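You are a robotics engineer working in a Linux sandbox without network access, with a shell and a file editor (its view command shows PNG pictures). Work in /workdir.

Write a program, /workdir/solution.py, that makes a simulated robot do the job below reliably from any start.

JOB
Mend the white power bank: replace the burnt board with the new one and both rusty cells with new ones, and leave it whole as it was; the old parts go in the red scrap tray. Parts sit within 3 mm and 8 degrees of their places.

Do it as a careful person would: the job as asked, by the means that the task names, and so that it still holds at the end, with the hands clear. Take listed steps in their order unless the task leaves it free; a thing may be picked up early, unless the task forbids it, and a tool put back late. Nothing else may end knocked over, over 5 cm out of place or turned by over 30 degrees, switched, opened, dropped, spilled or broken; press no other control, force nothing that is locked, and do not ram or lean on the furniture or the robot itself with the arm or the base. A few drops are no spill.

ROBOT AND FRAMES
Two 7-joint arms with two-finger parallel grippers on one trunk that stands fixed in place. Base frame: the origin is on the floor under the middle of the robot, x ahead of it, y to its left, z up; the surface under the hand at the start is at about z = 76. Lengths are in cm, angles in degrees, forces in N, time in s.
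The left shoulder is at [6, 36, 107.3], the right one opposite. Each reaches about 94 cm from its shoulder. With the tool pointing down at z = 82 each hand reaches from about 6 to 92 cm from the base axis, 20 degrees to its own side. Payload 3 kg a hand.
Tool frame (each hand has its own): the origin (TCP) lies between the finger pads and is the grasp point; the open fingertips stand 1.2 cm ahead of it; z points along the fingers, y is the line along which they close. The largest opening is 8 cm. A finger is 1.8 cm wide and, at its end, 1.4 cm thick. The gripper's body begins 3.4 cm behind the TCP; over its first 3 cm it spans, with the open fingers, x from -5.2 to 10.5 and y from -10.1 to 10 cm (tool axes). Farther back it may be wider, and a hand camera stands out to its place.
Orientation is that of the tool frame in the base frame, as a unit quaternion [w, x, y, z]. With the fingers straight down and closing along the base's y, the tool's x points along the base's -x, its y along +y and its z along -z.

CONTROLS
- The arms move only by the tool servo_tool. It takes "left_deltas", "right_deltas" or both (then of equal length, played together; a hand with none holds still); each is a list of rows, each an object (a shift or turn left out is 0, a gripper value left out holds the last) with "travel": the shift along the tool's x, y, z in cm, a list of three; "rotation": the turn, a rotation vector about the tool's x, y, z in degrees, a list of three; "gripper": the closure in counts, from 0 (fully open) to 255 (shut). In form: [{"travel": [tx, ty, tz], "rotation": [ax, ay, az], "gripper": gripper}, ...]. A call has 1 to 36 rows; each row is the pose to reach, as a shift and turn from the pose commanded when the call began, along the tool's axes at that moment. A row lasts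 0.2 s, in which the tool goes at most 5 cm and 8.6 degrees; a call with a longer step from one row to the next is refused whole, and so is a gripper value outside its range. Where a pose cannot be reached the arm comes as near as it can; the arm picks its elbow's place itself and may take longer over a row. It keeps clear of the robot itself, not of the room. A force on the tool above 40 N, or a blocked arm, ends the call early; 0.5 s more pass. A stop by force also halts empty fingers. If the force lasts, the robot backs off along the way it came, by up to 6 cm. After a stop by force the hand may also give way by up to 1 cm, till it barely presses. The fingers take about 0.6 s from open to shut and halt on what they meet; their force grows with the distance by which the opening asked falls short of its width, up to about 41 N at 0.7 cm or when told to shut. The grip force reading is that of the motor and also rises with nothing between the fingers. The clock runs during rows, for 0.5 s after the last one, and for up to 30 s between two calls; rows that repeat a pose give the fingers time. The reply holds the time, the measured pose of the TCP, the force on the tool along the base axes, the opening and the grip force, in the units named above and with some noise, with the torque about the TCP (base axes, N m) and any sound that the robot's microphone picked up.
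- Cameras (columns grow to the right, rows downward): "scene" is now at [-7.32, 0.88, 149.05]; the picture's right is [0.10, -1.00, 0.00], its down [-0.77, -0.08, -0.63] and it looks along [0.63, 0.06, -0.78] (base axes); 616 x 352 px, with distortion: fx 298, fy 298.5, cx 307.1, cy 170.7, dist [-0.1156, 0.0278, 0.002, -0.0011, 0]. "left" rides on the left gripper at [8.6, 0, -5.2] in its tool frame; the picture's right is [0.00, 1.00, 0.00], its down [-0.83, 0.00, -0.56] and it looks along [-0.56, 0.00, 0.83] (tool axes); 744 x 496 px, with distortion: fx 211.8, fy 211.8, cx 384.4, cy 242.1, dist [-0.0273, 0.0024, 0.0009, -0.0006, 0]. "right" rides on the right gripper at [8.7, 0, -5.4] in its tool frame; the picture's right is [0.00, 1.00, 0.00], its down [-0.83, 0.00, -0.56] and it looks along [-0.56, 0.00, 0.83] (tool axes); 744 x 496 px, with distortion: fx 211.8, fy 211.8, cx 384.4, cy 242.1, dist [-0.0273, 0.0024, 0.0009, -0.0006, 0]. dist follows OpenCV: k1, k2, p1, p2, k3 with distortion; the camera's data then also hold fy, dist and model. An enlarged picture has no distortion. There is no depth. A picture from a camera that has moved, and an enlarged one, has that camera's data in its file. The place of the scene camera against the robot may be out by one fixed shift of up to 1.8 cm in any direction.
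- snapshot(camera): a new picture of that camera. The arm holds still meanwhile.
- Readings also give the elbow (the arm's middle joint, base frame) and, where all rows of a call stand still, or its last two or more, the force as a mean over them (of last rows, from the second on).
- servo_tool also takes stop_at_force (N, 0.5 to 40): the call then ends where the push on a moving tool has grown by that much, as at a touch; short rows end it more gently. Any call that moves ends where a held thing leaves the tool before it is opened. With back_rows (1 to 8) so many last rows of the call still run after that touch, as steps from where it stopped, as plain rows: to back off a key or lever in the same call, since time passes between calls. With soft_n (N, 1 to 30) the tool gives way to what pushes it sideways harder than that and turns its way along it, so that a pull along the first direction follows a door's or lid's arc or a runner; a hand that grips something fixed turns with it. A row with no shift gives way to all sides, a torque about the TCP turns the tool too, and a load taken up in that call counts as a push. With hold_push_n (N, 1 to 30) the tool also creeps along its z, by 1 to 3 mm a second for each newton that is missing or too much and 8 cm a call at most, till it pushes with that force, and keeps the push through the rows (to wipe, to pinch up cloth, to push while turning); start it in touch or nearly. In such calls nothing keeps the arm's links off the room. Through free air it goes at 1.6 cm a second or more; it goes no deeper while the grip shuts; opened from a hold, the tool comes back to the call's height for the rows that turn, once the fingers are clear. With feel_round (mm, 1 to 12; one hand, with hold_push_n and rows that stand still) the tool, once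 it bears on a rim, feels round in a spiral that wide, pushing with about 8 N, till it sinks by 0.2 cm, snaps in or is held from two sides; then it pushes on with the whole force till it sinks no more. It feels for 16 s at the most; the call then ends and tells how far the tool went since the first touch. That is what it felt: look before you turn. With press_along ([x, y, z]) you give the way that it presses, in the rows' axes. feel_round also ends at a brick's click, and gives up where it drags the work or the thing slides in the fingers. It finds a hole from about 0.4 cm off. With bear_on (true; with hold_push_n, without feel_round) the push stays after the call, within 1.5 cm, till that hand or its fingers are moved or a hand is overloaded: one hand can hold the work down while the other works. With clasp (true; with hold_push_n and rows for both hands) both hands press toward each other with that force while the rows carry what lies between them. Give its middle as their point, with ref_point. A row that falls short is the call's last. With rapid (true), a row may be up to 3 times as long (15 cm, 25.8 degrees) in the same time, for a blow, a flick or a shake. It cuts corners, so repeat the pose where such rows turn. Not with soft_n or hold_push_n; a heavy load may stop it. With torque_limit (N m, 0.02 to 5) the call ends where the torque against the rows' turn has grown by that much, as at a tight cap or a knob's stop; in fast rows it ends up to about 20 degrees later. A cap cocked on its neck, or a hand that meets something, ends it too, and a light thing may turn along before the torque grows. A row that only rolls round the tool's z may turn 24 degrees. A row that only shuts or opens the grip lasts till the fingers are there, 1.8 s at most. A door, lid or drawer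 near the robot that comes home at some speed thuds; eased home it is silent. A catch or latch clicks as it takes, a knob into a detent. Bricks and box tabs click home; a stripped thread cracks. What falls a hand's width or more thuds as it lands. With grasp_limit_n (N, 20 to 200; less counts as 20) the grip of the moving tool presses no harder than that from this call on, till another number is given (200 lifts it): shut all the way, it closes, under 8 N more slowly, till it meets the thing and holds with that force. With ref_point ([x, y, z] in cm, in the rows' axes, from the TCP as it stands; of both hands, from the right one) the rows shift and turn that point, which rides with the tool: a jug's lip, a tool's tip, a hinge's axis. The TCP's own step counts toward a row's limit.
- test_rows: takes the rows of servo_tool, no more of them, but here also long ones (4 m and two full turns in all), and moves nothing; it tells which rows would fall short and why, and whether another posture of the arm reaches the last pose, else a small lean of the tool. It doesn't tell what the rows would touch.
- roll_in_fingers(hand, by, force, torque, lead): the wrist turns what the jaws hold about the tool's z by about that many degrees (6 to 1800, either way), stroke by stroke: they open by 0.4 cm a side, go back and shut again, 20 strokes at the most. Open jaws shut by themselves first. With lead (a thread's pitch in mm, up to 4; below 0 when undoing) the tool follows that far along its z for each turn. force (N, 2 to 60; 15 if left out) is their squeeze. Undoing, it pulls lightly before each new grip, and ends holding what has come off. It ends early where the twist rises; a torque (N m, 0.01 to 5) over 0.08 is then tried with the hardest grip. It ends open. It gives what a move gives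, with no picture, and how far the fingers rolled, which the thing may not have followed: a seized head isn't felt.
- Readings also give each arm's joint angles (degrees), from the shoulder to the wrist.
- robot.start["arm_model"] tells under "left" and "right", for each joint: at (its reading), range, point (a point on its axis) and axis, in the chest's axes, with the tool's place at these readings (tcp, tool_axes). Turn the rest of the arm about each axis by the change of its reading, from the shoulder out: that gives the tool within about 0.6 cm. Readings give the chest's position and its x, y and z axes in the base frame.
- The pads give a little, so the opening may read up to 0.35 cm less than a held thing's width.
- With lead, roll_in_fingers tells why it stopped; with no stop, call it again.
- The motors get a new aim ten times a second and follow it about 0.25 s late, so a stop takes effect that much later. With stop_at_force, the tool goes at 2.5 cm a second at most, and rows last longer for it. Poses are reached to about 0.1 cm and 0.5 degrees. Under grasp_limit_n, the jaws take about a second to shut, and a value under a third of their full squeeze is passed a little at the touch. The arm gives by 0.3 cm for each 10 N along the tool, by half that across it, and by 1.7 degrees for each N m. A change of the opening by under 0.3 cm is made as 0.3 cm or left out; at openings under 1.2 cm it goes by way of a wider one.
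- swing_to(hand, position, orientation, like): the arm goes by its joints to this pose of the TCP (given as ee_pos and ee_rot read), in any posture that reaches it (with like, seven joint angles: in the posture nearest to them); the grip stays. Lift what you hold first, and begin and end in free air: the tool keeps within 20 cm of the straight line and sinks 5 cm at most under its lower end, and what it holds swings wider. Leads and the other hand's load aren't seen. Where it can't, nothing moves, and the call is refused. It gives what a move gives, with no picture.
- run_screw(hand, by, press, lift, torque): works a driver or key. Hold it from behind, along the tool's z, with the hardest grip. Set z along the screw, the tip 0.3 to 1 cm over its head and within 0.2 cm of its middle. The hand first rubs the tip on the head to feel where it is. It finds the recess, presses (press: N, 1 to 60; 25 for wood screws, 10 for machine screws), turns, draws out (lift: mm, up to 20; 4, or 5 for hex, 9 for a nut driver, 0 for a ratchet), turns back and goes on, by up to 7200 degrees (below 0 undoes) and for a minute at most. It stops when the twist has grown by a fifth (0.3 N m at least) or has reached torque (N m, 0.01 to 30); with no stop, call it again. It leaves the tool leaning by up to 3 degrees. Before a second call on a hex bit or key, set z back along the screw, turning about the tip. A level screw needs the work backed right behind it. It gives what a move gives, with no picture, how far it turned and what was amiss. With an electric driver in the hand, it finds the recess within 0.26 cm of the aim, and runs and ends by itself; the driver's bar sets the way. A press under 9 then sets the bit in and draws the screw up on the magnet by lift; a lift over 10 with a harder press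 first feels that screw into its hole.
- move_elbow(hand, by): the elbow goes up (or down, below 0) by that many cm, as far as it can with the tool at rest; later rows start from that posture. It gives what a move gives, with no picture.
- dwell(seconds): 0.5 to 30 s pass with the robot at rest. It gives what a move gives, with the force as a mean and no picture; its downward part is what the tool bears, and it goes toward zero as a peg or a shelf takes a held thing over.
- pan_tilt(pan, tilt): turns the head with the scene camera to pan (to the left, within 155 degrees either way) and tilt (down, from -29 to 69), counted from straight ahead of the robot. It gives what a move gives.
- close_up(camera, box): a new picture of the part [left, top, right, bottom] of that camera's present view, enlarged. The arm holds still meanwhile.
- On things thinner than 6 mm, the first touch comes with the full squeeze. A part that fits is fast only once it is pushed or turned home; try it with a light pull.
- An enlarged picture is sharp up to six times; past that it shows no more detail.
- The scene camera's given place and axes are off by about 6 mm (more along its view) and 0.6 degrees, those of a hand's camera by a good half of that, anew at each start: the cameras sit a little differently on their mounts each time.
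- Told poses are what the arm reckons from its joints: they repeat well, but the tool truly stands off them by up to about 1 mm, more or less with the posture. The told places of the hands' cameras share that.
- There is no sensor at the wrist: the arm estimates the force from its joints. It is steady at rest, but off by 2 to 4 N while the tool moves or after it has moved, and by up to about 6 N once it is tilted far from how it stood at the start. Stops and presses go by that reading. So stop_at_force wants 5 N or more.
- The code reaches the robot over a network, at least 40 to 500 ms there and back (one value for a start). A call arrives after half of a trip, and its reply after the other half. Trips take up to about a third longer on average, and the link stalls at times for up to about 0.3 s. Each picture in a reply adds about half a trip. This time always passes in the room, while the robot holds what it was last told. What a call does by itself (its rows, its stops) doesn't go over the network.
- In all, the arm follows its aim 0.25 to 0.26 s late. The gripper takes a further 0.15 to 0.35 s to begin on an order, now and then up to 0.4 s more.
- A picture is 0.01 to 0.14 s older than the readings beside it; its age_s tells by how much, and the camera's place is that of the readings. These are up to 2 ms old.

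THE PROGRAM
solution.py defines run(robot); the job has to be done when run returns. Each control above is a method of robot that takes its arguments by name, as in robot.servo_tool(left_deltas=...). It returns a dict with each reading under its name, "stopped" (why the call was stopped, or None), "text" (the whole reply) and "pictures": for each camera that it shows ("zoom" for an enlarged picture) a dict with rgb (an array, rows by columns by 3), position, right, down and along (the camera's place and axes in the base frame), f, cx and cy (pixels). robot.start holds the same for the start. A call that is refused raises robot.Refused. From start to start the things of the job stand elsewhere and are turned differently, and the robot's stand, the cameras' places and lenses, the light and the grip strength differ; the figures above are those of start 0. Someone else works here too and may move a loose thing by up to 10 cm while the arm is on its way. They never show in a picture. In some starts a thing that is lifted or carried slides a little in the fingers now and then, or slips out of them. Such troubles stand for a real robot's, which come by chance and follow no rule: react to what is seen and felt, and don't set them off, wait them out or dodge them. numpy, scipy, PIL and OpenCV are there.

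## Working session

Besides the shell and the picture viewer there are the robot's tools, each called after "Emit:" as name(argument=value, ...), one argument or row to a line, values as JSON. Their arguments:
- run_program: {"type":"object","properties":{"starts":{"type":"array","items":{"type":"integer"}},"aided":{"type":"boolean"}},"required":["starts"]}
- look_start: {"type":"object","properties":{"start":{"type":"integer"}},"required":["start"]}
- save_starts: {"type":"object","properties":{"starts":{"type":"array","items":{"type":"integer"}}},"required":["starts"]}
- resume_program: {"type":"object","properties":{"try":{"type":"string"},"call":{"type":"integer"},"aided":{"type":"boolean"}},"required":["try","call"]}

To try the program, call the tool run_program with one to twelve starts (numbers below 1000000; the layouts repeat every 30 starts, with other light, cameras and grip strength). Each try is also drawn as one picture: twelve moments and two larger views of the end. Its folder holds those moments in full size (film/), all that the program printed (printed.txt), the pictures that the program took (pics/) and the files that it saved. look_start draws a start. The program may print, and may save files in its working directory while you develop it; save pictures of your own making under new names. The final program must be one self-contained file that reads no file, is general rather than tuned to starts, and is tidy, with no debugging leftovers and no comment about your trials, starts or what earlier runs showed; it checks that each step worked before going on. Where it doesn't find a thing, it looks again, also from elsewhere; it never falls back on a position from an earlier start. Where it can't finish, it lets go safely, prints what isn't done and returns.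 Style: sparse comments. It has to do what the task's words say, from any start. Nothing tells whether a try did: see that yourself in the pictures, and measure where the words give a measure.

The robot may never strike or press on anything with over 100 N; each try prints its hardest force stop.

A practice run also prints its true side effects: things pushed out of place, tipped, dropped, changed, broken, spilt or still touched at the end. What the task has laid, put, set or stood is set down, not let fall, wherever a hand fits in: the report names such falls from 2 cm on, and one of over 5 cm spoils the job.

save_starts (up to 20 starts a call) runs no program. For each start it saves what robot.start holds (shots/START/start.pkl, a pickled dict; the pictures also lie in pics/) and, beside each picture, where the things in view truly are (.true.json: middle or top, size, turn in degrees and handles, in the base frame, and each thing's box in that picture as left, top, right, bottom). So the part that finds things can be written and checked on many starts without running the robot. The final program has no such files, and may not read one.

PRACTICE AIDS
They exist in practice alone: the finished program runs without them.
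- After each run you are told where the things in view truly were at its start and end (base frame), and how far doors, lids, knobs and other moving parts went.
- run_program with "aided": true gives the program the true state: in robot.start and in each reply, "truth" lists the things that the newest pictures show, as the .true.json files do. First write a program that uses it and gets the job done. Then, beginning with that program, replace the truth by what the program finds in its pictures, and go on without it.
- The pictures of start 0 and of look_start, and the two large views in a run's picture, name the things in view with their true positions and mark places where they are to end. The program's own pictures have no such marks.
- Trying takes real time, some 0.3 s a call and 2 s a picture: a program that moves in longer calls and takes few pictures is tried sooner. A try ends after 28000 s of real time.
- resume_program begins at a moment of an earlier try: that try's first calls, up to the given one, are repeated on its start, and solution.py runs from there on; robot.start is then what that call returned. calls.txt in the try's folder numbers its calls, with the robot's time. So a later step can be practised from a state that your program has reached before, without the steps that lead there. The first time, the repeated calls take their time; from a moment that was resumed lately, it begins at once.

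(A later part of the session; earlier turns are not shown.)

View /workdir/pics/m.png

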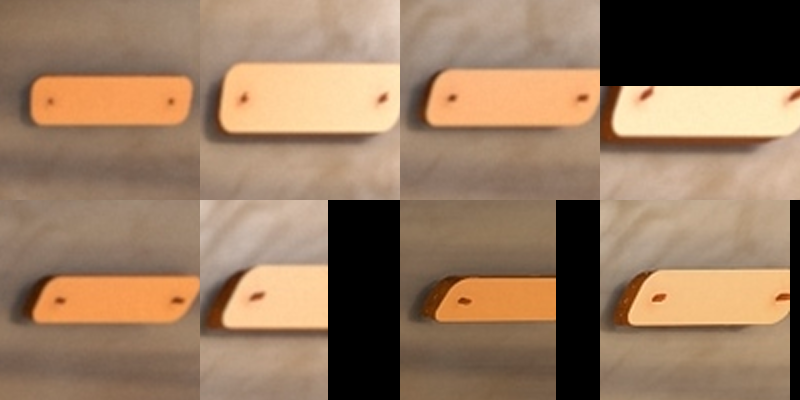

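```bash
cd /workdir && ls dev tools && wc -l dev/p[1-6]_*.py && cat tools/mk.sh && cat dev/p1_geom.py
```

```text
dev:
c1.py
c2.py
c3.py
c4.py
c5.py
c6.py
c7.py
c8.py
dbg.py
dims.pkl
drop.py
e1.py
e2.py
e3.py
e4.py
e5.py
e6.py
e7.py
e8.py
e9.py
fk.py
he.pkl
k1.py
land.py
lib0.py
off.py
off2.py
off3.py
p1_geom.py
p2_models.py
p3_vision.py
p4_arm.py
p5_bench.py
p6_job.py
redo.py
shellcams.pkl
sv.py
t1.py
t10.py
t11.py
t12.py
t13.py
t14.py
t15.py
t16.py
t17.py
t18.py
t19.py
t2.py
t20.py
t21.py
t22.py
t23.py
t24.py
t25.py
t26.py
t27.py
t28.py
t29.py
t3.py
t30.py
t31.py
t4.py
t5.py
t6.py
t7.py
t8.py
t9.py
v1
x1.py

tools:
ed.py
lg.py
mk.sh
mont.py
rl.py
sm.py
tab.py
  159 dev/p1_geom.py
  251 dev/p2_models.py
  264 dev/p3_vision.py
  192 dev/p4_arm.py
   95 dev/p5_bench.py
  760 dev/p6_job.py
 1721 total
#!/bin/bash
# mk.sh [RESUME tuple] [LAST] [extra file]
cd /workdir; cat dev/p[1-9]_*.py dev/dbg.py $3 > solution.py; echo "RESUME = ${1:-None}; LAST = ${2:-99}" >> solution.py; python -c "import ast;ast.parse(open('solution.py').read())"
"""Mends the power bank: new board, new cells, old parts into the scrap tray."""
import contextlib
import copy
import functools
import heapq
import itertools
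from dataclasses import dataclass, field, replace

import cv2
import numpy as np
from scipy import ndimage
from scipy.sparse.csgraph import connected_components
from scipy.spatial import cKDTree
from scipy.spatial.transform import Rotation

BENCH = 76.0
random = np.random.default_rng(0)
inv = np.linalg.inv


class Trouble(Exception):
    """The job cannot go on."""


class Setback(Exception):
    """A step has to be tried again."""


class Lost(Setback):
    """A thing is not where it was thought to be."""


# ---------------------------------------------------------------- poses

def pose(p=(0, 0, 0), R=np.eye(3)):
    p, R = np.asarray(p, float), np.asarray(R, float)
    T = np.zeros(np.broadcast_shapes(p.shape[:-1], R.shape[:-2]) + (4, 4))
    T[..., :3, :3], T[..., :3, 3], T[..., 3, 3] = R, p, 1
    return T


def shift(x=0.0, y=0.0, z=0.0):
    return pose((x, y, z))


def twist(v):
    """Pose from a shift and a rotation vector in degrees."""
    v = np.array(v, float)
    return pose(v[..., :3], Rotation.from_rotvec(v[..., 3:], degrees=True).as_matrix())


def untwist(T):
    return np.r_[T[:3, 3], Rotation.from_matrix(T[:3, :3]).as_rotvec(degrees=True)]


def turn(x=0.0, y=0.0, z=0.0):
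    return twist((0, 0, 0, x, y, z))


def apply(T, P):
    """The points P moved by one pose, or by each of many."""
    return np.asarray(P, float) @ T[..., :3, :3].swapaxes(-1, -2) + (T[:, None, :3, 3] if T.ndim == 3 else T[:3, 3])


def raised(T, height):
    return shift(z=height) @ T


def norm(v):
    return np.linalg.norm(v, axis=-1)


def unit(v):
    return v / (norm(v)[..., None] + 1e-12)


def heading(T):
    return np.degrees(np.arctan2(T[1, 0], T[0, 0]))


def lean(T):
    return np.degrees(np.arccos(np.clip(T[..., 2, 2], -1, 1)))


def wrap(degrees):
    return (degrees + 180) % 360 - 180


def grid(*axes):
    return np.stack(np.meshgrid(*axes, indexing='ij'), -1).reshape(-1, len(axes))


# ---------------------------------------------------------------- shapes

class Solid:
    """A convex stack of rounded rectangles: (z, half length, half width, corner radius, x, y)."""

    def __init__(self, rings, mark=0, seen=True):
        steps = 6 if max(ring[3] for ring in rings) > 0 else 0
        corner = np.repeat(np.arange(4), steps + 1)
        a = np.radians(90 * corner + np.tile(np.linspace(0, 90, steps + 1), 4))
        sx, sy = np.array([1, -1, -1, 1])[corner], np.array([1, 1, -1, -1])[corner]
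        V = np.array([np.c_[x + sx * (hx - r + 1e-4) + r * np.cos(a), y + sy * (hy - r + 1e-4) + r * np.sin(a),
                            np.full(len(a), z)] for z, hx, hy, r, x, y in rings])
        up, ahead = np.array([0, 0, 1.0]), np.roll(V, -1, 1)
        side = unit(np.cross(ahead[:-1] - V[:-1], V[1:] - V[:-1]))
        cap = np.broadcast_to(up, (1,) + V.shape[1:])
        faces = np.concatenate([-cap, side, cap])

        def rows(*parts):
            return np.concatenate([part.reshape(-1, 3) for part in parts])

        self.a, self.b = rows(V, V[:-1]), rows(ahead, V[1:])
        self.left, self.right = rows(faces[:-1], side), rows(faces[1:], np.roll(side, 1, 1))
        self.sharp = (self.left * self.right).sum(1) < 0.8
        self.corners = rows(V)
        self.normals = rows(side, up, -up)
        self.offsets = (self.normals * rows(V[:-1], V[-1, 0], V[0, 0])).sum(1)
        self.mark, self.seen = mark, seen

    def edges(self, eye):
        sight = unit(eye - self.a)
        left, right = (sight * self.left).sum(1) > 0, (sight * self.right).sum(1) > 0
        shown = sight[:, 2] * self.mark > 0.2 if self.mark else (left != right) | (left & self.sharp)
        return self.a[shown], self.b[shown]

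    def hides(self, eye, P, grow):
        rate = (P - eye) @ self.normals.T
        t = (self.offsets + grow - self.normals @ eye) / np.where(rate == 0, 1e-12, rate)
        return np.where(rate < 0, t, 0).max(1).clip(0) < np.where(rate >= 0, t, 1).min(1).clip(None, 1)


def block(hx, hy, z0, z1, r=0.0, x=0.0, y=0.0, seen=True):
    return Solid([(z0, hx, hy, r, x, y), (z1, hx, hy, r, x, y)], seen=seen)


def lathe(profile, x=0.0):
    return Solid([(z, r, r, r, x, 0) for z, r in profile])


def outline(hx, hy, z, r, x=0.0):
    """A line on a top face, or on the underside."""
    return Solid([(z, hx, hy, r, x, 0)], mark=1 if z > 0 else -1)


def circle(r, z, x=0.0):
    return outline(r, r, z, r, x)


def skin(solids, gap=0.4):
    """Points spread over the solids."""
    points = []
    for solid in solids:
        if not solid.mark:
            low, high = solid.corners.min(0), solid.corners.max(0)
            P = grid(*[np.linspace(a, b, int((b - a) / gap) + 2) for a, b in zip(low, high)])
            outside = (P @ solid.normals.T - solid.offsets).max(1)
            points += [P[(outside < 0.01) & (outside > -gap / 2)], solid.corners]
    return np.concatenate(points)
```

```bash
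cd /workdir && cat dev/p2_*.py dev/p3_*.py
```

```text
# ---------------------------------------------------------------- colours

def ramp(value, low, high):
    return np.clip((value - low) / (high - low), 0, 1)


def brightness(r, g, b):
    return 16 * np.exp((r + g + b) / 6)


def warmth(r, g, b):
    return r - b


def greenness(r, g, b):
    return 2 * g - r - b


def redness(r, g, b):
    return r - 3 * g + 2 * b


def green(r, g, b):
    return ramp(g - np.maximum(r, b), 0.05, 0.22)


def olive(r, g, b):
    return ramp(g - np.maximum(r, b), 0.02, 0.12)


def vivid(r, g, b):
    return ramp(g - np.maximum(r, b), 0.38, 0.55)


def blue(r, g, b):
    return ramp(b - r, 0.25, 0.45) * ramp(b - g, 0.08, 0.2)


def red(r, g, b):
    return ramp(r - g, 0.45, 0.65) * ramp(b - g, -0.4, -0.25)


def orange(r, g, b):
    return ramp(r - b, 0.62, 0.85) * ramp(g - b, 0.3, 0.45)


def white(r, g, b):
    return ramp(np.ptp([r, g, b], axis=0), 0.3, 0.18) * ramp(g, 3.9, 4.3)


def rust(r, g, b):
    return ramp(r - b, 0.35, 0.55) * ramp(b - g, -0.1, -0.22)


def dark(r, g, b):
    return ramp(np.maximum(r, b), 4.75, 4.35) * ramp(r - g, 0.2, 0.1)


# ---------------------------------------------------------------- the hand

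DOWN = turn(y=180)
PALM = np.concatenate([
    skin([block(2.3, 10.2, -6, -3.4), block(3.2, 10.2, -10.7, -6), block(2.6, 1.8, -8.4, -4.5, x=-2.6),
          block(2.15, 2, -9, -4.7, x=9.15), block(3.5, 2, -10, -7.3, x=3.5)], 1.2),
    skin([block(7, 7, -16, -11), block(9.5, 9.5, -29, -16)], 2.5)])


def fingers(width):
    def piece(sign, *rings, seen=True):
        return Solid([(z, hx, (far - near) / 2, 0, 0, sign * (width + near + far) / 2)
                      for z, hx, near, far in rings], seen=seen)

    solids = []
    for sign in (-1, 1):
        for near, far in ((0, 0.943), (0.943, 1.413)):
            solids.append(piece(sign, (-0.493, 0.878, near, far), (1.026, 0.878, near, far), (1.22, 0.53, near, far)))
        solids += [piece(sign, (-1.9, 1.005, 1.585, 2.335), (-0.538, 0.905, 0.802, 1.56)),
                   piece(sign, (-3.4, 1.1, 0.6, 2.7), (-1.9, 1.05, 1.3, 2.6), seen=False)]
    return solids + [block(2.2, 10.2, -3.9, -3.4, seen=False)]


TIPS = np.concatenate([solid.corners for solid in fingers(3)[:-1]])


@functools.cache
def hand(*widths):
    return np.concatenate([PALM] + [skin(fingers(width)[:-1], 0.5) for width in widths])


# ---------------------------------------------------------------- the things

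@dataclass(eq=False)
class Grip:
    pose: np.ndarray  # of the tool in the thing's frame
    width: float
    opening: float
    cost: float = 0.0
    exact: bool = False  # good for fitting the part into the bank
    skew: float = 0.0  # the hand comes turned by so much
    roll: float = 0.0  # or leaning toward one finger

    @property
    def endwise(self):
        return self.width > 4

    @property
    def hand(self):
        return hand(self.width, self.opening)


@dataclass(eq=False)
class Kind:
    """Origin in the middle of the underside, x along the length, z up."""
    solids: list
    probes: list
    rests: list
    grips: list = field(default_factory=list)
    entry: float = 0.0  # how far over its seat it first meets the bank
    spins: tuple = (0,)
    flat: bool = False  # may lie face down after a fall

    def __post_init__(self):
        self.skin = skin(self.solids)
        self.colour, self.core, _ = self.probes[0]
        self.middle = (self.skin.min(0) + self.skin.max(0)) / 2


def grips(z, width, opening, pitches=(0,), spins=(0, 180), xs=(0,), cost=0.0):
    return [Grip(shift(x, 0, z) @ turn(z=spin) @ DOWN @ turn(y=pitch), width, opening, cost,
                 pitch == spin % 180 == x == 0) for x, spin, pitch in itertools.product(xs, spins, pitches)]


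def skewed(straight, wider):
    return [Grip(grip.pose, grip.width, min(grip.opening + wider * abs(skew), 8), grip.cost + abs(skew) / 7, skew=skew)
            for grip in straight for skew in (0, *(both(18) if grip.endwise else both(18, 36)))]


def overturned(upright, *angles):
    return [replace(grip, pose=turn(x=-angle) @ grip.pose, exact=False)
            for grip in skewed(upright, 0.03) for angle in angles if abs(grip.skew) < 20]


def on_edge(y, z, width, opening, xs):
    """Grips by the faces, for a flat thing that stands or leans on a long edge."""
    return [Grip(shift(x, side * y, z) @ turn(x=-90 * side) @ turn(z=spin) @ DOWN, width, opening, abs(roll) / 20,
                 roll=roll) for x in xs for side in both(1) for spin in (0, 180) for roll in (0, *both(20, 36))]


def both(*values):
    return [sign * value for value in values for sign in (-1, 1)]


def hoop(hx, hy, heights, count=12):
    a = np.linspace(0, 2 * np.pi, count, endpoint=False)
    ring = np.c_[np.cos(a), np.sin(a)]
    if hx != hy:
        ring = np.clip(ring * [1.1, 2.2], -1, 1)
    return np.concatenate([np.c_[ring * [hx, hy], np.full(count, z)] for z in heights])


def pairs(make):
    return [solid for sign in (-1, 1) for solid in make(sign)]


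SLOTS = (-3.15, -1.05, 1.05, 3.15)
CELL_SEAT, SHELL_SEAT, SPACER_SEAT, BOARD_SEAT = 2.8, 3.6, 8.9, 9.78
TRAY_FLOOR = 0.4

VICE = [block(6.58, 5.18, 0, 1.82, 1.0), block(4.7, 1.455, 1.82, 3.6, 0.9, seen=False),
        block(4.39, 1.2, 3.6, 4.1, 0.7, seen=False),
        *pairs(lambda s: [block(5.16, 0.762, 1.82, 3.18, y=s * 2.508), block(4.99, 0.145, 1.82, 3.19, y=s * 1.6)])]
CELL_SOLIDS = [lathe([(0, 0.92), (6.31, 0.92), (6.39, 0.84)]), circle(0.39, 6.48)]
BOARD_SOLIDS = [block(4.0, 1.1, 0, 0.14, 0.3), block(0.43, 0.137, 0.14, 1.175),
                *pairs(lambda s: [block(0.646, 0.266, 0.14, 1.175, x=s * 1.7),
                                  circle(0.256, 0.14, s * 3.24), circle(0.345, 0.14, s * 3.24)])]
CELL_CORE, CELL_HALO = hoop(0.6, 0.6, (0.3, 2.2, 4.2, 6.1), 6), hoop(1.6, 1.6, (-0.6, 2, 4.5, 7.1), 8)
BOARD_CORE = grid(np.linspace(-3.7, 3.7, 8), (-0.85, 0.85), (0.14,))
BOARD_HALO = hoop(4.6, 1.7, (0.1,), 20)
WAIST_GRIPS = skewed([grip for z in (3.2, 1.7, 4.7)
                      for grip in grips(z, 1.75, 2.6, both(60, 75, 90, 105, 120), (0,), cost=abs(z - 3.2))], 0.05)
END_GRIPS = skewed([Grip(shift(0, side, 3.24) @ turn(y=90) @ turn(z=spin), 6.45, 7.3, 3 + 3 * abs(side))
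                    for spin in both(90) for side in (0, *both(0.6))], 0.05)
BOARD_GRIPS = [*grips(1.6, 0.24, 1.6),
               *skewed(grips(1.6, 0.5, 1.8, (0, *both(15)), xs=both(1.7), cost=1), 0.035),
               *skewed(grips(1.72, 0.5, 1.8, both(30, 42), xs=both(1.7), cost=1), 0.035),
               *skewed(grips(1.6, 4.65, 6, (0, *both(8, 15)), (90, 270), cost=2), 0.02),
               *skewed(grips(1.72, 4.65, 6, both(22, 30, 42), (90, 270), cost=2), 0.02),
               *overturned(grips(0.2, 2.15, 3, (0, *both(50)), xs=(0, *both(2.8))), 180),
               *on_edge(1, 0.07, 0.11, 2.2, both(3.5))]
SPACER_GRIPS = [*grips(1.42, 2.3, 4), *skewed(grips(1.42, 2.3, 3.6, (0, *both(25)), xs=both(2.2), cost=2), 0.035),
                *overturned(grips(0, 2.4, 3.2, (0, *both(50)), xs=(0, *both(2.8))), *both(152)),
                *on_edge(0.6, 0.44, 0.83, 2.4, (0,))]
RIGHTING = grips(5.7, 1.75, 3.4, (-45,), (0,))[0]  # stands a lying cell up
UPRIGHT, LYING, ROUND = turn(), turn(y=90), tuple(range(0, 360, 15))
TOPPLING = [turn(x=a) for a in both(62)] + [turn(y=a) for a in both(78)]  # from these a flat thing tips face up

CELL = Kind(CELL_SOLIDS, [(green, CELL_CORE, 1.1), (vivid, CELL_CORE, 0.5), (green, CELL_HALO, -1)], [UPRIGHT, LYING],
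            [*grips(5, 1.75, 3.4, spins=(0,)), *grips(5.7, 1.75, 3.4, (0, *both(20, 35, 45, 55)), (0,), cost=1),
             *WAIST_GRIPS, *END_GRIPS], 1.3, ROUND)
RUSTY = Kind(CELL_SOLIDS, [(rust, CELL_CORE, 1.8), (rust, CELL_HALO, -1)], [UPRIGHT, LYING],
             grips(5.9, 1.75, 3.2, (0, *both(20, 30)), (0,)) + WAIST_GRIPS + END_GRIPS, 1.3, ROUND)
BOARD = Kind(BOARD_SOLIDS, [(green, BOARD_CORE, 1.4), (vivid, BOARD_CORE, -0.3), (green, BOARD_HALO, -0.7),
                            (green, grid((-2, -1.4, 1.4, 2), (0,), (1.17,)), -0.3)],
             [UPRIGHT], BOARD_GRIPS, 0.6, flat=True)
BOARD_BACK = Kind(BOARD_SOLIDS, [(olive, BOARD_CORE * (0.95, 0.7, 1), 1.3), (green, BOARD_HALO, -1),
                                 (vivid, BOARD_CORE, -0.5)], [UPRIGHT])
BURNT = Kind(BOARD_SOLIDS, [(dark, BOARD_CORE, 1.6), (dark, BOARD_HALO, -1)], [UPRIGHT], BOARD_GRIPS, 0.6, flat=True)
SPACER = Kind([block(4.335, 1.18, 0, 0.88, 0.7), *(circle(0.95, 0, x) for x in SLOTS),
               *pairs(lambda s: [lathe([(0.88, 0.165), (1.22, 0.165), (1.48, 0.08)], s * 3.24)])],
              [(orange, hoop(3.9, 0.9, (0.2, 0.7)), 1.5), (orange, hoop(5, 1.9, (0.4,), 20), -1)],
              [UPRIGHT], SPACER_GRIPS, 0.4, flat=True)
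SHELL = Kind([block(4.7, 1.455, 0, 7.69, 0.91), outline(0.425, 0.136, 7.69, 0.05),
              *pairs(lambda s: [outline(0.636, 0.266, 7.69, 0.05, s * 1.7)])],
             [(white, hoop(4.2, 1.1, (0.4, 3.8, 7.3)), 1.8), (white, hoop(5.5, 2.3, (-0.8, 3.8, 8.5)), -1)],
             [UPRIGHT], grips(6.1, 2.85, 5) + grips(8, 2.85, 5, cost=5), 7.4)
TRAY = Kind([block(7, 5.5, 0, TRAY_FLOOR, seen=False), outline(6.96, 5.46, 2.5, 1),
             *pairs(lambda s: [block(7, 0.2, 0, 2.5, y=s * 5.3, seen=False),
                               block(0.2, 5.5, 0, 2.5, x=s * 6.8, seen=False)])],
            [(red, hoop(6.7, 5.2, (2.3,), 32), 1.3), (red, hoop(7.7, 6.2, (2.5,), 32), -1)], [UPRIGHT])
BANK = Kind(VICE, [(blue, grid((-5.8, -2, 2, 5.8), (-4.5, -2.6, 2.6, 4.5), (2.0,)), 1),
                   (blue, hoop(7.8, 6.4, (1.0,), 20), -0.5),
                   (white, hoop(3.9, 0.9, (5, 8, 10.8)), 0.5)], [UPRIGHT])


@dataclass(eq=False)
class Thing:
    name: str
    kind: Kind
    state: str = 'loose'  # or mounted, held, scrapped
    seat: np.ndarray = None  # in the bank's frame
    T: np.ndarray = None
    rough: bool = False  # seen only from afar, so that its tilt and its ends are in doubt
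    fallen: bool = False

    @property
    def centre(self):
        return apply(self.T, self.kind.middle)

    @property
    def points(self):
        return apply(self.T, self.kind.skin)

    @property
    def floor(self):
        return max(BENCH, self.points[:, 2].min())

    @property
    def body(self):
        return self.kind.solids, self.T


# ---------------------------------------------------------------- pictures

def camera_pose(picture):
    axes = np.c_[picture['right'], picture['down'], picture['along']]
    return pose(picture['position'], Rotation.from_matrix(axes).as_matrix())


class View:
    def __init__(self, picture, T=None, blockers=()):
        self.f, self.centre = picture['f'], np.array([picture['cx'], picture['cy']], float)
        self.T = camera_pose(picture) if T is None else T
        self.blockers = list(blockers)
        self.rgb = np.ascontiguousarray(picture['rgb'])
        if picture.get('dist') is not None:
            K = np.array([[self.f, 0, self.centre[0]], [0, picture['fy'], self.centre[1]], [0, 0, 1]])
            self.rgb = cv2.undistort(self.rgb, K, np.array(picture['dist'], float))
        self.size = np.array(self.rgb.shape[1::-1])
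        self.masks, self.weight = {}, 1.0
        self.screen = np.broadcast_to(0, self.rgb.shape[:2])  # points lower than this are hidden

    def soft(self):
        return cv2.GaussianBlur(16 * np.sqrt(self.rgb.astype(np.float32)), (0, 0), 0.7)

    def project(self, Q):
        return Q[..., :2] / np.maximum(Q[..., 2:], 0.5) * self.f + self.centre

    def pixels(self, P):
        return self.project(apply(inv(self.T), P))

    def inside(self, u, margin=0):
        return ((u >= margin) & (u <= self.size - 1 - margin)).all(-1)

    def index(self, u):
        return tuple(u[..., k].clip(0, self.size[k] - 1).round().astype(int) for k in (1, 0))

    def paint(self, shapes):
        """An image of (points, value) pairs, the later ones on top."""
        image = np.zeros(self.rgb.shape[:2], np.float32)
        for P, value in shapes:
            u = self.pixels(P).clip(-5000, 5000)
            cv2.fillConvexPoly(image, cv2.convexHull(u.round().astype(np.int32)), float(value))
        return cv2.dilate(image, np.ones((7, 7), np.uint8))

    def logs(self):
        return np.log((self.soft() / 16) ** 2 + 6)

    def grain(self):
        grey = self.soft().mean(2)
        fine = np.sqrt(cv2.GaussianBlur((grey - cv2.GaussianBlur(grey, (0, 0), 1.5)) ** 2, (0, 0), 1.5))
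        return np.log(fine + np.median(fine))

    def change(self, earlier, look):
        lens = np.array([[self.f, 0, self.centre[0]], [0, self.f, self.centre[1]], [0, 0, 1]])
        warp = lens @ (inv(self.T) @ earlier.T)[:3, :3] @ inv(lens)
        change = cv2.GaussianBlur(look(self) - cv2.warpPerspective(look(earlier), warp, self.size), (0, 0), 1)
        return change - np.median(change, (0, 1))

    def without(self, shapes, earlier, speckled):
        """The view without what the shapes hide and what an earlier view from the same place showed."""
        view = copy.copy(self)
        view.screen, view.masks, view.weight = self.paint(shapes), {}, np.nan if speckled else 1.0
        for other in earlier:
            if norm(untwist(inv(other.T) @ self.T)) < 1:
                change = self.change(other, View.logs)
                hue = cv2.morphologyEx(np.ptp(change, axis=2), cv2.MORPH_OPEN, np.ones((5, 5)))
                if speckled:
                    view.weight = np.maximum(ramp(hue, 0.2, 0.32), ramp(self.change(other, View.grain), 0.2, 0.55))
                else:
                    view.weight = np.maximum(ramp(hue, 0.12, 0.24), ramp(abs(change[..., 1]), 0.3, 0.5))
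        return view

    def mask(self, colour):
        """How much each pixel has this colour; NaN where the hand is in the way."""
        if colour not in self.masks:
            hidden = self.paint((apply(T, solid.corners), 1) for solids, T in self.blockers for solid in solids)
            shown = self.weight * colour(*self.logs().transpose(2, 0, 1))
            self.masks[colour] = np.where(hidden, np.nan, shown).astype(np.float32)
        return self.masks[colour]

    def read(self, image, P):
        u = self.pixels(P).astype(np.float32)
        return cv2.remap(image, u[..., 0], u[..., 1], cv2.INTER_LINEAR, borderValue=(np.nan,) * 4)


# ---------------------------------------------------------------- finding things by colour

def shade(views, colour, P, doubt=0.5):
    """Mean of a colour at the points P over the views that see them."""
    total, count = np.zeros((2,) + P.shape[:-1])
    for view in views:
        u = view.pixels(P)
        pixel = view.index(u)
        value = view.mask(colour)[pixel]
        seen = view.inside(u) & np.isfinite(value) & (P[..., 2] > view.screen[pixel])
        total += np.where(seen, value, 0)
        count += seen
    return total / np.maximum(count, doubt)


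def likeness(kind, views, poses):
    score = 0
    for colour, points, weight in kind.probes:
        score = score + weight * shade(views, colour, apply(poses, points), min(2, len(views))).mean(1)
    return score


def resting(kind, rest, v):
    """Poses for rows of (x, y, height of the lowest point, tilt about x, tilt about y, heading)."""
    T = twist(v * [0, 0, 0, 1, 1, 0]) @ twist(v * [0, 0, 0, 0, 0, 1]) @ rest @ pose(-kind.middle)
    corners = np.concatenate([solid.corners for solid in kind.solids])
    T[:, 2, 3] = BENCH + v[:, 2] - (T[:, 2, :3] @ corners.T).min(1)
    T[:, :2, 3] += v[:, :2]
    return T


def find(kind, views, places, loose=True):
    """The pose near one of the places (x, y, height over the bench) that best fits the colours, and its score."""
    best = (-1, None)
    for rest in kind.rests:
        likely = places
        if loose:
            height = apply(resting(kind, rest, np.zeros((1, 6)))[0], kind.core)[:, 2].mean()
            likely = places[shade(views, kind.colour, places + (0, 0, height), min(2, len(views))) > 0.3]
        if len(likely) == 0:
            continue
        count = int(np.clip(6 * len(likely), 3000, 20000))
        tilts = random.normal(size=(count, 2)) * random.choice((0, 15 * loose), (count, 1))
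        v = np.c_[likely[random.integers(len(likely), size=count)], tilts, random.uniform(-180, 180, count)]
        for scale in np.geomspace(1, 0.08, 10):
            v[:, 2] = v[:, 2].clip(0)
            score = likeness(kind, views, resting(kind, rest, v)) - 0.002 * norm(v[:, 3:5]) - 0.02 * v[:, 2].clip(0, 3)
            order = np.argsort(-score)[:int(15 + 100 * scale)]
            best = max(best, (score[order[0]], resting(kind, rest, v[order[:1]])[0]), key=lambda pair: pair[0])
            v = v[order[random.integers(len(order), size=800)]]
            v += scale * random.normal(size=v.shape) * [0.5, 0.5, 0.4 * loose, 8 * loose, 8 * loose, 12]
    return best


def traces(view, T):
    """What tells a board's ends apart: the fine print on its face, less what looks the same both ways round."""
    P = grid(np.linspace(-3.85, 3.85, 193), np.linspace(-1, 1, 51), (0.14,)).reshape(193, 51, 3)
    face = view.read(view.mask(brightness), apply(T, P))
    face = cv2.GaussianBlur(face, (0, 0), 1) - cv2.GaussianBlur(face, (0, 0), 2.5)
    return np.nan_to_num(face - face[::-1, ::-1]) * (abs(P[..., 1]) > 0.5) * (abs(P[..., 0]) > 2.7)


def agreement(old, new):
    """From -1, the other way round, to 1, the same way round."""
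    return cv2.matchTemplate(np.pad(new, 1), old, cv2.TM_CCORR_NORMED).mean()


# ---------------------------------------------------------------- fitting models to edges

def rims(view, solids, T, blockers):
    """Visible points on the edges of solids that lie at T in the camera's frame, and the edges' directions."""
    eye, points, ways = inv(T)[:3, 3], [np.zeros((0, 3))], [np.zeros((0, 3))]
    for solid in solids:
        a, b = solid.edges(eye)
        if solid.seen and len(a):
            length = norm(view.project(apply(T, b)) - view.project(apply(T, a))).clip(1e-6, 900)
            ends = np.cumsum(length)
            along = np.arange(3, ends[-1], 6)
            k = np.searchsorted(ends, along)
            P = b[k] - (b - a)[k] * ((ends[k] - along) / length[k])[:, None]
            shown = view.inside(view.project(apply(T, P)), 4)
            for other in solids:
                if other is not solid and not other.mark:
                    shown &= ~other.hides(eye, P, -0.01)
            points.append(P[shown])
            ways.append(unit(b - a)[k][shown])
    P, D = np.concatenate(points), np.concatenate(ways)
    for others, there in [*blockers, *view.blockers]:
        camera = inv(there) @ view.T
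        for other in others:
            if not other.mark:
                shown = ~other.hides(camera[:3, 3], apply(camera @ T, P), 0.03)
                P, D = P[shown], D[shown]
    return P, D


def profiles(view, u, normal, reach):
    """Strength and exact place of the picture's edges along each normal."""
    steps = np.arange(-reach - 1, reach + 2)
    at = (u[:, None] + normal[:, None] * steps[:, None]).astype(np.float32)
    soft = view.soft()
    gx, gy = (cv2.remap(cv2.Sobel(soft, -1, dx, 1 - dx, scale=1 / 8), at[..., 0], at[..., 1], cv2.INTER_CUBIC)
              for dx in (1, 0))
    nx, ny = normal.T[:, :, None, None]
    across, along = norm(gx * nx + gy * ny), norm(gx * ny - gy * nx)
    a, b, c = across[:, :-2], across[:, 1:-1], across[:, 2:]
    peak = (b >= a) & (b > c) & (b > 1.2) & (b > 2 * along[:, 1:-1])
    return np.where(peak, b / (b + 3), 0), steps[1:-1] + np.where(peak, (a - c) / (a - 2 * b + c - 1e-6) / 2, 0)


def hunt(J, strength, start):
    """The step (in spreads) that lays most model edges on edges of the picture."""
    count, reach = len(J), strength.shape[1] // 2
    cloud = start * random.normal(size=(2500, J.shape[1]))
    cloud[0] = 0
    for blur in np.geomspace(max(reach / 12, 1.5), 1.0, 7):
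        table = np.tanh(ndimage.gaussian_filter1d(strength, blur, mode='constant') * blur * 2.5)
        at = (cloud @ J.T + reach + 0.5).clip(0, 2 * reach).astype(int)
        score = table[np.arange(count), at].mean(1) - 0.002 * (cloud ** 2).sum(1)
        kept = cloud[np.argsort(-score)[:40]]
        scatter = inv(J.T @ J / count / (0.6 * blur) ** 2 + np.eye(J.shape[1]) / (0.4 * start) ** 2)
        cloud = kept[random.integers(40, size=1000)]
        cloud = np.r_[kept, cloud + random.normal(size=cloud.shape) @ np.linalg.cholesky(scatter).T]
    return kept[0]


def fit(scene, spread, blockers=()):
    """Fits x, where scene(x) lists (view, solids, their pose in the camera's frame).

    Returns x and, for each item, the share of the model's edges that the picture shows.
    """
    spread = np.array(spread, float)
    x = np.zeros(len(spread))
    for start in (1, 0.25, 0, 0):
        items = scene(x * spread)
        moved = [scene((x + 1e-3 * step) * spread) for step in np.eye(len(x))]
        found = []
        for i, (view, solids, T) in enumerate(items):
            P, D = rims(view, solids, T, blockers)
            u = view.project(apply(T, P))
            normal = unit(view.project(apply(T, P + 0.01 * D)) - u)[:, ::-1] * [1, -1]
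            J = np.array([((view.project(apply(other[i][2], P)) - u) * normal).sum(1) for other in moved]).T * 1e3
            found.append((view, u, normal, J))
        J = np.concatenate([item[3] for item in found])
        if len(J) < 30:
            return x * spread, np.zeros(len(items))
        reach = int(min(5 + 2.5 * start * norm(J).max(), 200))
        strength, place = map(np.concatenate, zip(*[profiles(*item[:3], reach) for item in found if len(item[1])]))
        telling = (J @ inv(J.T @ J + 50 * np.eye(len(x))) * J).sum(1)
        some = random.choice(len(J), 600, p=telling / telling.sum())
        step = hunt(J[some], strength[some], start) if start else np.zeros(len(x))
        for blur in (2, 1.5, 1, 0.8, 0.8):
            off = place - (J @ step)[:, None]
            weight = strength * np.exp(-0.5 * (off / blur) ** 2)
            pick = np.arange(len(J)), weight.argmax(1)
            off, weight = off[pick], weight[pick]
            step = step + np.linalg.solve(J.T * weight @ J + 4 * np.eye(len(x)), J.T * weight @ off - 4 * (x + step))
        x = x + step
    hits = np.split((abs(off) < 1.3) & (weight > 0), np.cumsum([len(item[1]) for item in found])[:-1])
    return x * spread, np.array([hit.sum() / max(len(hit), 20) for hit in hits])


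def fit_pose(views, solids, T, centre, spread, blockers=(), axes=np.eye(4)):
    """Refines the pose T; the spread counts along the given axes and about the centre.

    The arm's readings are not exact, so each view but the last may shift a little.
    """
    frame = pose(centre, axes[:3, :3])

    def moved(x):
        return frame @ twist(x[:6]) @ inv(frame) @ T

    def scene(x):
        offsets = [*x[6:].reshape(-1, 2), (0, 0)]
        return [(view, solids, shift(*offset) @ inv(view.T) @ moved(x)) for view, offset in zip(views, offsets)]

    x, shares = fit(scene, [*spread] + [0.05, 0.05] * (len(views) - 1), blockers)
    return moved(x), shares.min()
```

```bash
cd /workdir && cat dev/p4_*.py dev/p5_*.py
```

```text
def way_up(thing, views, blockers):
    """Fits a thing turned every way about its length, and keeps the pose that explains most edges."""
    solids, pivot = thing.kind.solids, pose(thing.kind.core.mean(0))

    def evidence(result):
        T, share = result
        return (share - 0.3) * len(rims(views[-1], solids, inv(views[-1].T) @ T, ())[0])

    return max((fit_pose(views, solids, thing.T @ pivot @ turn(x=roll) @ inv(pivot), thing.centre,
                         (0.5, 0.5, 0.5, 8, 4, 4), blockers, thing.T) for roll in range(0, 360, 20)), key=evidence)


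# ---------------------------------------------------------------- an arm

POSTURES = np.radians(grid(range(0, 360, 15), range(-30, 76, 15)))  # wrist round the tool, elbow round the arm
BOWL = np.r_[hoop(2.5, 2.5, (-6,), 6), hoop(5, 5, (-4,), 12)]


def spin_of(T):
    Q = T @ DOWN
    return np.degrees(np.arctan2(Q[..., 1, 0] - Q[..., 0, 1], Q[..., 0, 0] + Q[..., 1, 1]))


def tool_pose(x, y, z, tilt_x=0.0, tilt_y=0.0, spin=0.0):
    return shift(x, y, z) @ turn(tilt_x, tilt_y) @ turn(z=spin) @ DOWN


def row(v):
    return {'travel': v[:3].tolist(), 'rotation': v[3:].tolist()}


class Arm:
    def __init__(self, robot, side):
        self.robot, self.side = robot, side
        self.sign = 1 if side == 'left' else -1
        self.shoulder = np.array([6, 36 * self.sign, 107.3])
        self.middle = -75 * self.sign
        self.rest = tool_pose(42, 48 * self.sign, 107)
        self.read(robot.start)
        self.aim = self.at
        self.lens = robot.start['pictures'][side]
        self.mount = self.told_mount = inv(self.at) @ camera_pose(self.lens)
        self.load = self.grip = self.hold = self.first_hold = self.secure = None

    def read(self, reply):
        w, x, y, z = reply[self.side + '_ee_rot']
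        self.at = pose(reply[self.side + '_ee_pos'], Rotation.from_quat([x, y, z, w]).as_matrix())
        self.width, self.elbow = reply[self.side + '_gripper_width'], reply[self.side + '_elbow']
        self.wound = abs(reply[self.side + '_joint angles'][2]) > 50
        self.stopped, self.text = reply.get('stopped'), reply.get('text', '')

    def span(self, T):
        """From shoulder to wrist; the arm is straight at 72."""
        axis = T[..., :3, 2]
        wrist = T[..., :3, 3] - 21 * axis - self.shoulder
        return norm(wrist - 8.8 * unit(wrist - axis * (wrist * axis).sum(-1, keepdims=True)))

    def body(self, T, P):
        """The points P of a tool at T, and the underside of the wrist and forearm in every likely posture."""
        if lean(T) > 160:
            return apply(T, P)
        inward = np.c_[np.cos(POSTURES[:, 0]), np.sin(POSTURES[:, 0])] @ T[:3, :2].T
        wrist, side = T[:3, 3] - 21 * T[:3, 2] + 8.8 * inward, self.sign * np.cross(inward, T[:3, 2])
        span, chord = norm(self.shoulder - wrist)[:, None], unit(self.shoulder - wrist)
        out = unit(np.cross(chord, (0, 0, 1)))
        bulge = np.cos(POSTURES[:, 1:]) * np.cross(out, chord) + np.sin(POSTURES[:, 1:]) * out * self.sign
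        bend = np.arccos(((476 + span ** 2) / (78.6 * span)).clip(-1, 1)) + 0.21
        forearm = np.cos(bend) * chord + np.sin(bend) * bulge
        jointed = (abs((forearm * side).sum(1)) < 0.13) & ((forearm * inward).sum(1) > -0.55)
        middles = np.array([wrist, wrist + 8.5 * side, wrist + 7.5 * side + 12 * forearm])[:, jointed]
        return np.r_[apply(T, P), (middles[..., None, :] + BOWL).reshape(-1, 3)]

    def strain(self, T):
        tilt, spin, span = 180 - lean(T), abs(wrap(spin_of(T) - self.middle)), self.span(T)
        to_other_arm = norm((T[..., :3, 3] - 21 * T[..., :3, 2] - self.shoulder * (1, -1, 1))[..., :2])
        cramp = np.maximum(span - 60, 34 - span).clip(0) + 2 * (26 - to_other_arm).clip(0)
        cost = tilt / 15 + (spin / 80) ** 2 + (cramp / 4) ** 2
        return np.where((tilt < 57) & (spin < 135) & (span < 69), cost, np.inf)

    def within_reach(self, T, span):
        while self.span(T) > span:
            T = pose(0.3 * unit((self.shoulder - T[:3, 3]) * [1, 1, 0])) @ T
        return T

    def stance(self, T):
        """A tool pose as place, tilt from straight down, and spin counted round the wrist's middle."""
        tilt = unit(np.cross([0, 0, -1.0], T[:3, 2])) * (180 - lean(T))
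        return np.r_[T[:3, 3], tilt[:2], self.middle + wrap(spin_of(T) - self.middle)]

    def path(self, poses, pace, swivel):
        stances, path = [self.stance(T) for T in poses], []
        for a, b in zip(stances, stances[1:]):
            d = b - a
            count = int(max(norm(d[:3]) / pace, (norm(d[3:5]) + abs(d[5])) / swivel)) + 1
            path += [tool_pose(*(a + d * k / count)) for k in range(1, count + 1)]
        return path

    def rows(self, path):
        return [row(untwist(inv(self.aim) @ T)) for T in path]

    def servo(self, rows, **options):
        self.read(self.robot.servo_tool(**{self.side + '_deltas': rows}, **options))
        self.aim = self.aim @ twist(np.r_[rows[-1]['travel'], rows[-1]['rotation']])
        if self.stopped or 'hold_push_n' in options or self.miss(self.aim) > 0.8:
            self.aim = self.at
        if self.load:
            self.load.T = self.at @ self.hold

    def miss(self, T):
        v = untwist(inv(self.at) @ T)
        return max(norm(v[:3]), norm(v[3:]) / 8)

    def go(self, *goals, pace=4.5, touch=None):
        """Moves straight through the goals; False if a touch or anything else ended the move early."""
        options = {'stop_at_force': touch} if touch else {}
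        path = self.path([self.aim, *goals], pace, 8)
        path += path[-1:] * 2
        for k in range(0, len(path), 21):
            self.servo(self.rows(path[k:k + 21]), **options)
            if self.stopped or self.miss(path[:k + 21][-1]) > 0.8:
                return False
        return True

    def settle(self, T):
        """The servo skips tiny steps, so each axis that is off steps away and comes back."""
        fine = np.array([0.03, 0.03, 0.15, 0.2, 0.2, 0.25])
        for _ in range(5):
            error = untwist(inv(self.at) @ T)
            wrong = abs(error) > fine
            if not wrong.any():
                break
            away = wrong * -np.sign(error) * np.repeat((0.16, 0.7), 3)
            self.servo([row(away)] * 2 + [row(wrong * (error - 0.7 * error.clip(-fine, fine)))] * 4)

    def unwind(self):
        """The elbow drifts over many moves; at rest, in free air, the arm swings back to a plain posture."""
        x, y, z, w = Rotation.from_matrix(self.rest[:3, :3]).as_quat().tolist()
        with contextlib.suppress(self.robot.Refused):
            self.read(self.robot.swing_to(hand=self.side, position=self.rest[:3, 3].tolist(),
                                          orientation=[w, x, y, z], like=[0, -25, 0, 145, 0, 60, 0]))
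            self.aim = self.at if self.stopped else self.rest

    def reaches(self, *goals):
        rows = self.rows(self.path([self.aim, *goals], 60, 60))
        return 'fall short' not in self.robot.test_rows(**{self.side + '_deltas': rows})['text']

    def jaws(self, width):
        self.servo([{**row(np.zeros(6)), 'gripper': int(round(255 * (1 - width / 8)))}] * 2)

    def close_up(self, box):
        picture = self.robot.close_up(camera=self.side, box=[int(v) for v in box])['pictures']['zoom']
        self.at = pose(self.at[:3, 3], (camera_pose(picture) @ inv(self.told_mount))[:3, :3])
        return View(picture, self.at @ self.mount, [(fingers(self.width), self.at)])

    def look(self, P, border=12):
        """A picture that just takes in the points P."""
        Q = apply(inv(self.at @ self.mount), P)
        flat = Q[:, :2] / Q[:, 2:].clip(2)
        bend = 1 + self.lens['dist'][0] * (flat ** 2).sum(1, keepdims=True).clip(0, 3)
        u = flat * bend * self.lens['f'] + [self.lens['cx'], self.lens['cy']]
        size = np.array(self.lens['rgb'].shape[1::-1])
        u = u.clip(0, size)
        half = size / 2 * np.clip(((np.ptp(u, axis=0) + 2 * border) / size).max(), 0.18, 1)
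        middle = ((u.min(0) + u.max(0)) / 2).clip(half, size - half)
        return self.close_up(np.r_[middle - half, middle + half])

    def overview(self):
        height, width = self.lens['rgb'].shape[:2]
        left = self.lens['cx'] - 0.37 * width
        view = self.close_up([left, 0, left + 0.74 * width, 0.74 * height])
        if self.load:
            view.blockers.append(self.load.body)
        return view

    def find_camera(self):
        """Learns from its own fingers where the camera really sits."""
        seen = []
        for width in (4, 1.4, 8):
            self.jaws(width)
            view = self.look(apply(self.at, grid((-1, 1), (-width / 2 - 1.5, width / 2 + 1.5), (-1, 1.3))), 25)
            view.blockers = []
            seen.append((view, fingers(self.width)))

        def scene(x):
            return [(view, solids, inv(self.told_mount @ twist(x))) for view, solids in seen]

        fits = [fit(scene, [spread] * 3 + [0.3] * 3) for spread in (0.3, 0.45, 0.6)]
        x, shares = max(fits, key=lambda result: result[1].sum())
        self.mount = self.told_mount @ twist(x)
        return shares.min() > 0.5


# ---------------------------------------------------------------- the bench

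class Bench:
    """Maps of the bench seen from above: where it is bare, and how high the clutter stands."""
    STEP, SHAPE = 0.25, (240, 400)
    MARGINS = ((0.25, 0, np.inf), (0.5, 0.1, 10), (1, 0.2, 4), (1.75, 0.3, 1.5))  # sideways, upward, cost

    def __init__(self, middle):
        self.middle = middle.copy()
        self.corner = middle - self.STEP * np.array(self.SHAPE) / 2
        self.places = self.corner + self.STEP * grid(*map(np.arange, self.SHAPE))
        self.tint = self.bare = None
        self.top = np.ones(self.SHAPE, bool)
        self.clutter = np.full(self.SHAPE, -np.inf)

    def cells(self, P):
        return tuple(((P[..., :2] - self.corner) / self.STEP + 0.5).clip(0, np.array(self.SHAPE) - 1).astype(int).T)

    def widen(self, image, radius):
        size = 2 * int(np.ceil(radius / self.STEP)) + 1
        disc = cv2.getStructuringElement(cv2.MORPH_ELLIPSE, (size, size))
        return cv2.dilate(image.astype(np.float32), disc).astype(image.dtype)

    def distance(self, mask):
        return self.STEP * ndimage.distance_transform_edt(~mask)

    def stack(self, P):
        heights = np.full(self.SHAPE, -np.inf)
        np.maximum.at(heights, self.cells(P), P[:, 2])
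        return heights

    def level(self, view, image, z):
        """The image laid on the level plane at height z."""
        lens = np.array([[view.f, 0, view.centre[0]], [0, view.f, view.centre[1]], [0, 0, 1]])
        plane = np.array([[0, self.STEP, self.corner[0]], [self.STEP, 0, self.corner[1]], [0, 0, z], [0, 0, 1]])
        return cv2.warpPerspective(image, lens @ inv(view.T)[:3] @ plane, self.SHAPE[::-1],
                                   flags=cv2.INTER_LINEAR | cv2.WARP_INVERSE_MAP, borderValue=(np.nan,) * 4)

    def relief(self, views):
        """Points where the edges of most pictures meet, each the best one along its lines of sight."""
        greys = [cv2.GaussianBlur(view.mask(brightness), (0, 0), 0.6) for view in views]
        heights, accord = BENCH + np.arange(-0.6, 16, 0.3), []
        for z in heights:
            total, count = np.zeros((2,) + self.SHAPE, np.float32), np.zeros(self.SHAPE, np.float32)
            for view, grey in zip(views, greys):
                image = self.level(view, grey, z)
                slope = np.array([cv2.Sobel(image, -1, dx, 1 - dx, scale=1 / 8) for dx in (0, 1)])
                slope /= cv2.magnitude(*slope) + 2.5
                count += np.isfinite(slope[0])
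                total += cv2.patchNaNs(slope, 0)
            accord.append(cv2.blur(cv2.magnitude(*total) / (count + 5), (3, 3)))
        accord = np.array(accord)
        level, *cell = np.nonzero((accord > 0.3) & (accord == ndimage.maximum_filter1d(accord, 5, 0)))
        P, score = np.c_[self.corner + self.STEP * np.transpose(cell), heights[level]], accord[(level, *cell)]
        wins, seen, through = np.zeros((3, len(P)))
        for view, grey in zip(views, greys):
            u = view.pixels(P)
            pixel = view.index(u)
            shown = view.inside(u) & np.isfinite(grey[pixel])
            best = np.zeros_like(grey)
            np.maximum.at(best, pixel, score * shown)
            wins += shown & (score > 0.95 * cv2.dilate(best, np.ones((3, 3)))[pixel])
            seen += shown
            wood = self.wooden(view.mask(warmth), view.mask(greenness))
            through += shown & ndimage.binary_erosion(wood, iterations=3)[pixel]
        P = P[(wins > 0.35 * (seen + 2)) & (through < 1) & (seen > 4)]
        P = P[cKDTree(P).query_ball_point(P, 1.0, return_length=True) > 6]
        tree = cKDTree(P)
        cluster = connected_components(tree.sparse_distance_matrix(tree, 1.5, output_type='coo_matrix'))[1]
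        return P[(np.bincount(cluster)[cluster] > 25) | (P[:, 2] < BENCH + 4)]

    def wooden(self, warm, greenish):
        return np.hypot(warm - self.tint[0], greenish - self.tint[1]) < 0.6 * norm(self.tint)

    def chart(self, views, things):
        tint = np.ma.median(np.ma.masked_invalid(
            [[self.level(view, view.mask(colour), BENCH) for colour in (warmth, greenness)] for view in views]), 0)
        self.tint = np.ma.median(tint[:, 40:160].reshape(2, -1), 1).filled()
        self.bare = ndimage.binary_opening(self.wooden(*tint.filled(np.nan)), iterations=3)
        self.top = np.maximum.accumulate(self.bare, axis=0)
        known = np.isfinite(self.stack(np.concatenate([thing.points for thing in things])))
        counts = (self.distance(~self.top) > 1.5) & (self.distance(~self.bare) < 0.8) & (self.distance(known) > 0.8)
        self.clutter = np.where(counts, self.stack(self.relief(views)), -np.inf)
        self.clutter[self.clutter < BENCH + 1] = -np.inf

    def heights(self, P):
        """The heights of the clutter and the points P, grown by each margin."""
        tops = np.maximum(self.clutter, self.stack(P)).clip(0)
        return [(self.widen(tops, wide) + high).clip(BENCH + 0.1) for wide, high, _ in self.MARGINS]

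    def crowding(self, heights, P):
        cells = self.cells(P)
        return next((cost for tops, (_, _, cost) in zip(heights, self.MARGINS) if (P[:, 2] < tops[cells]).any()), 0)
```

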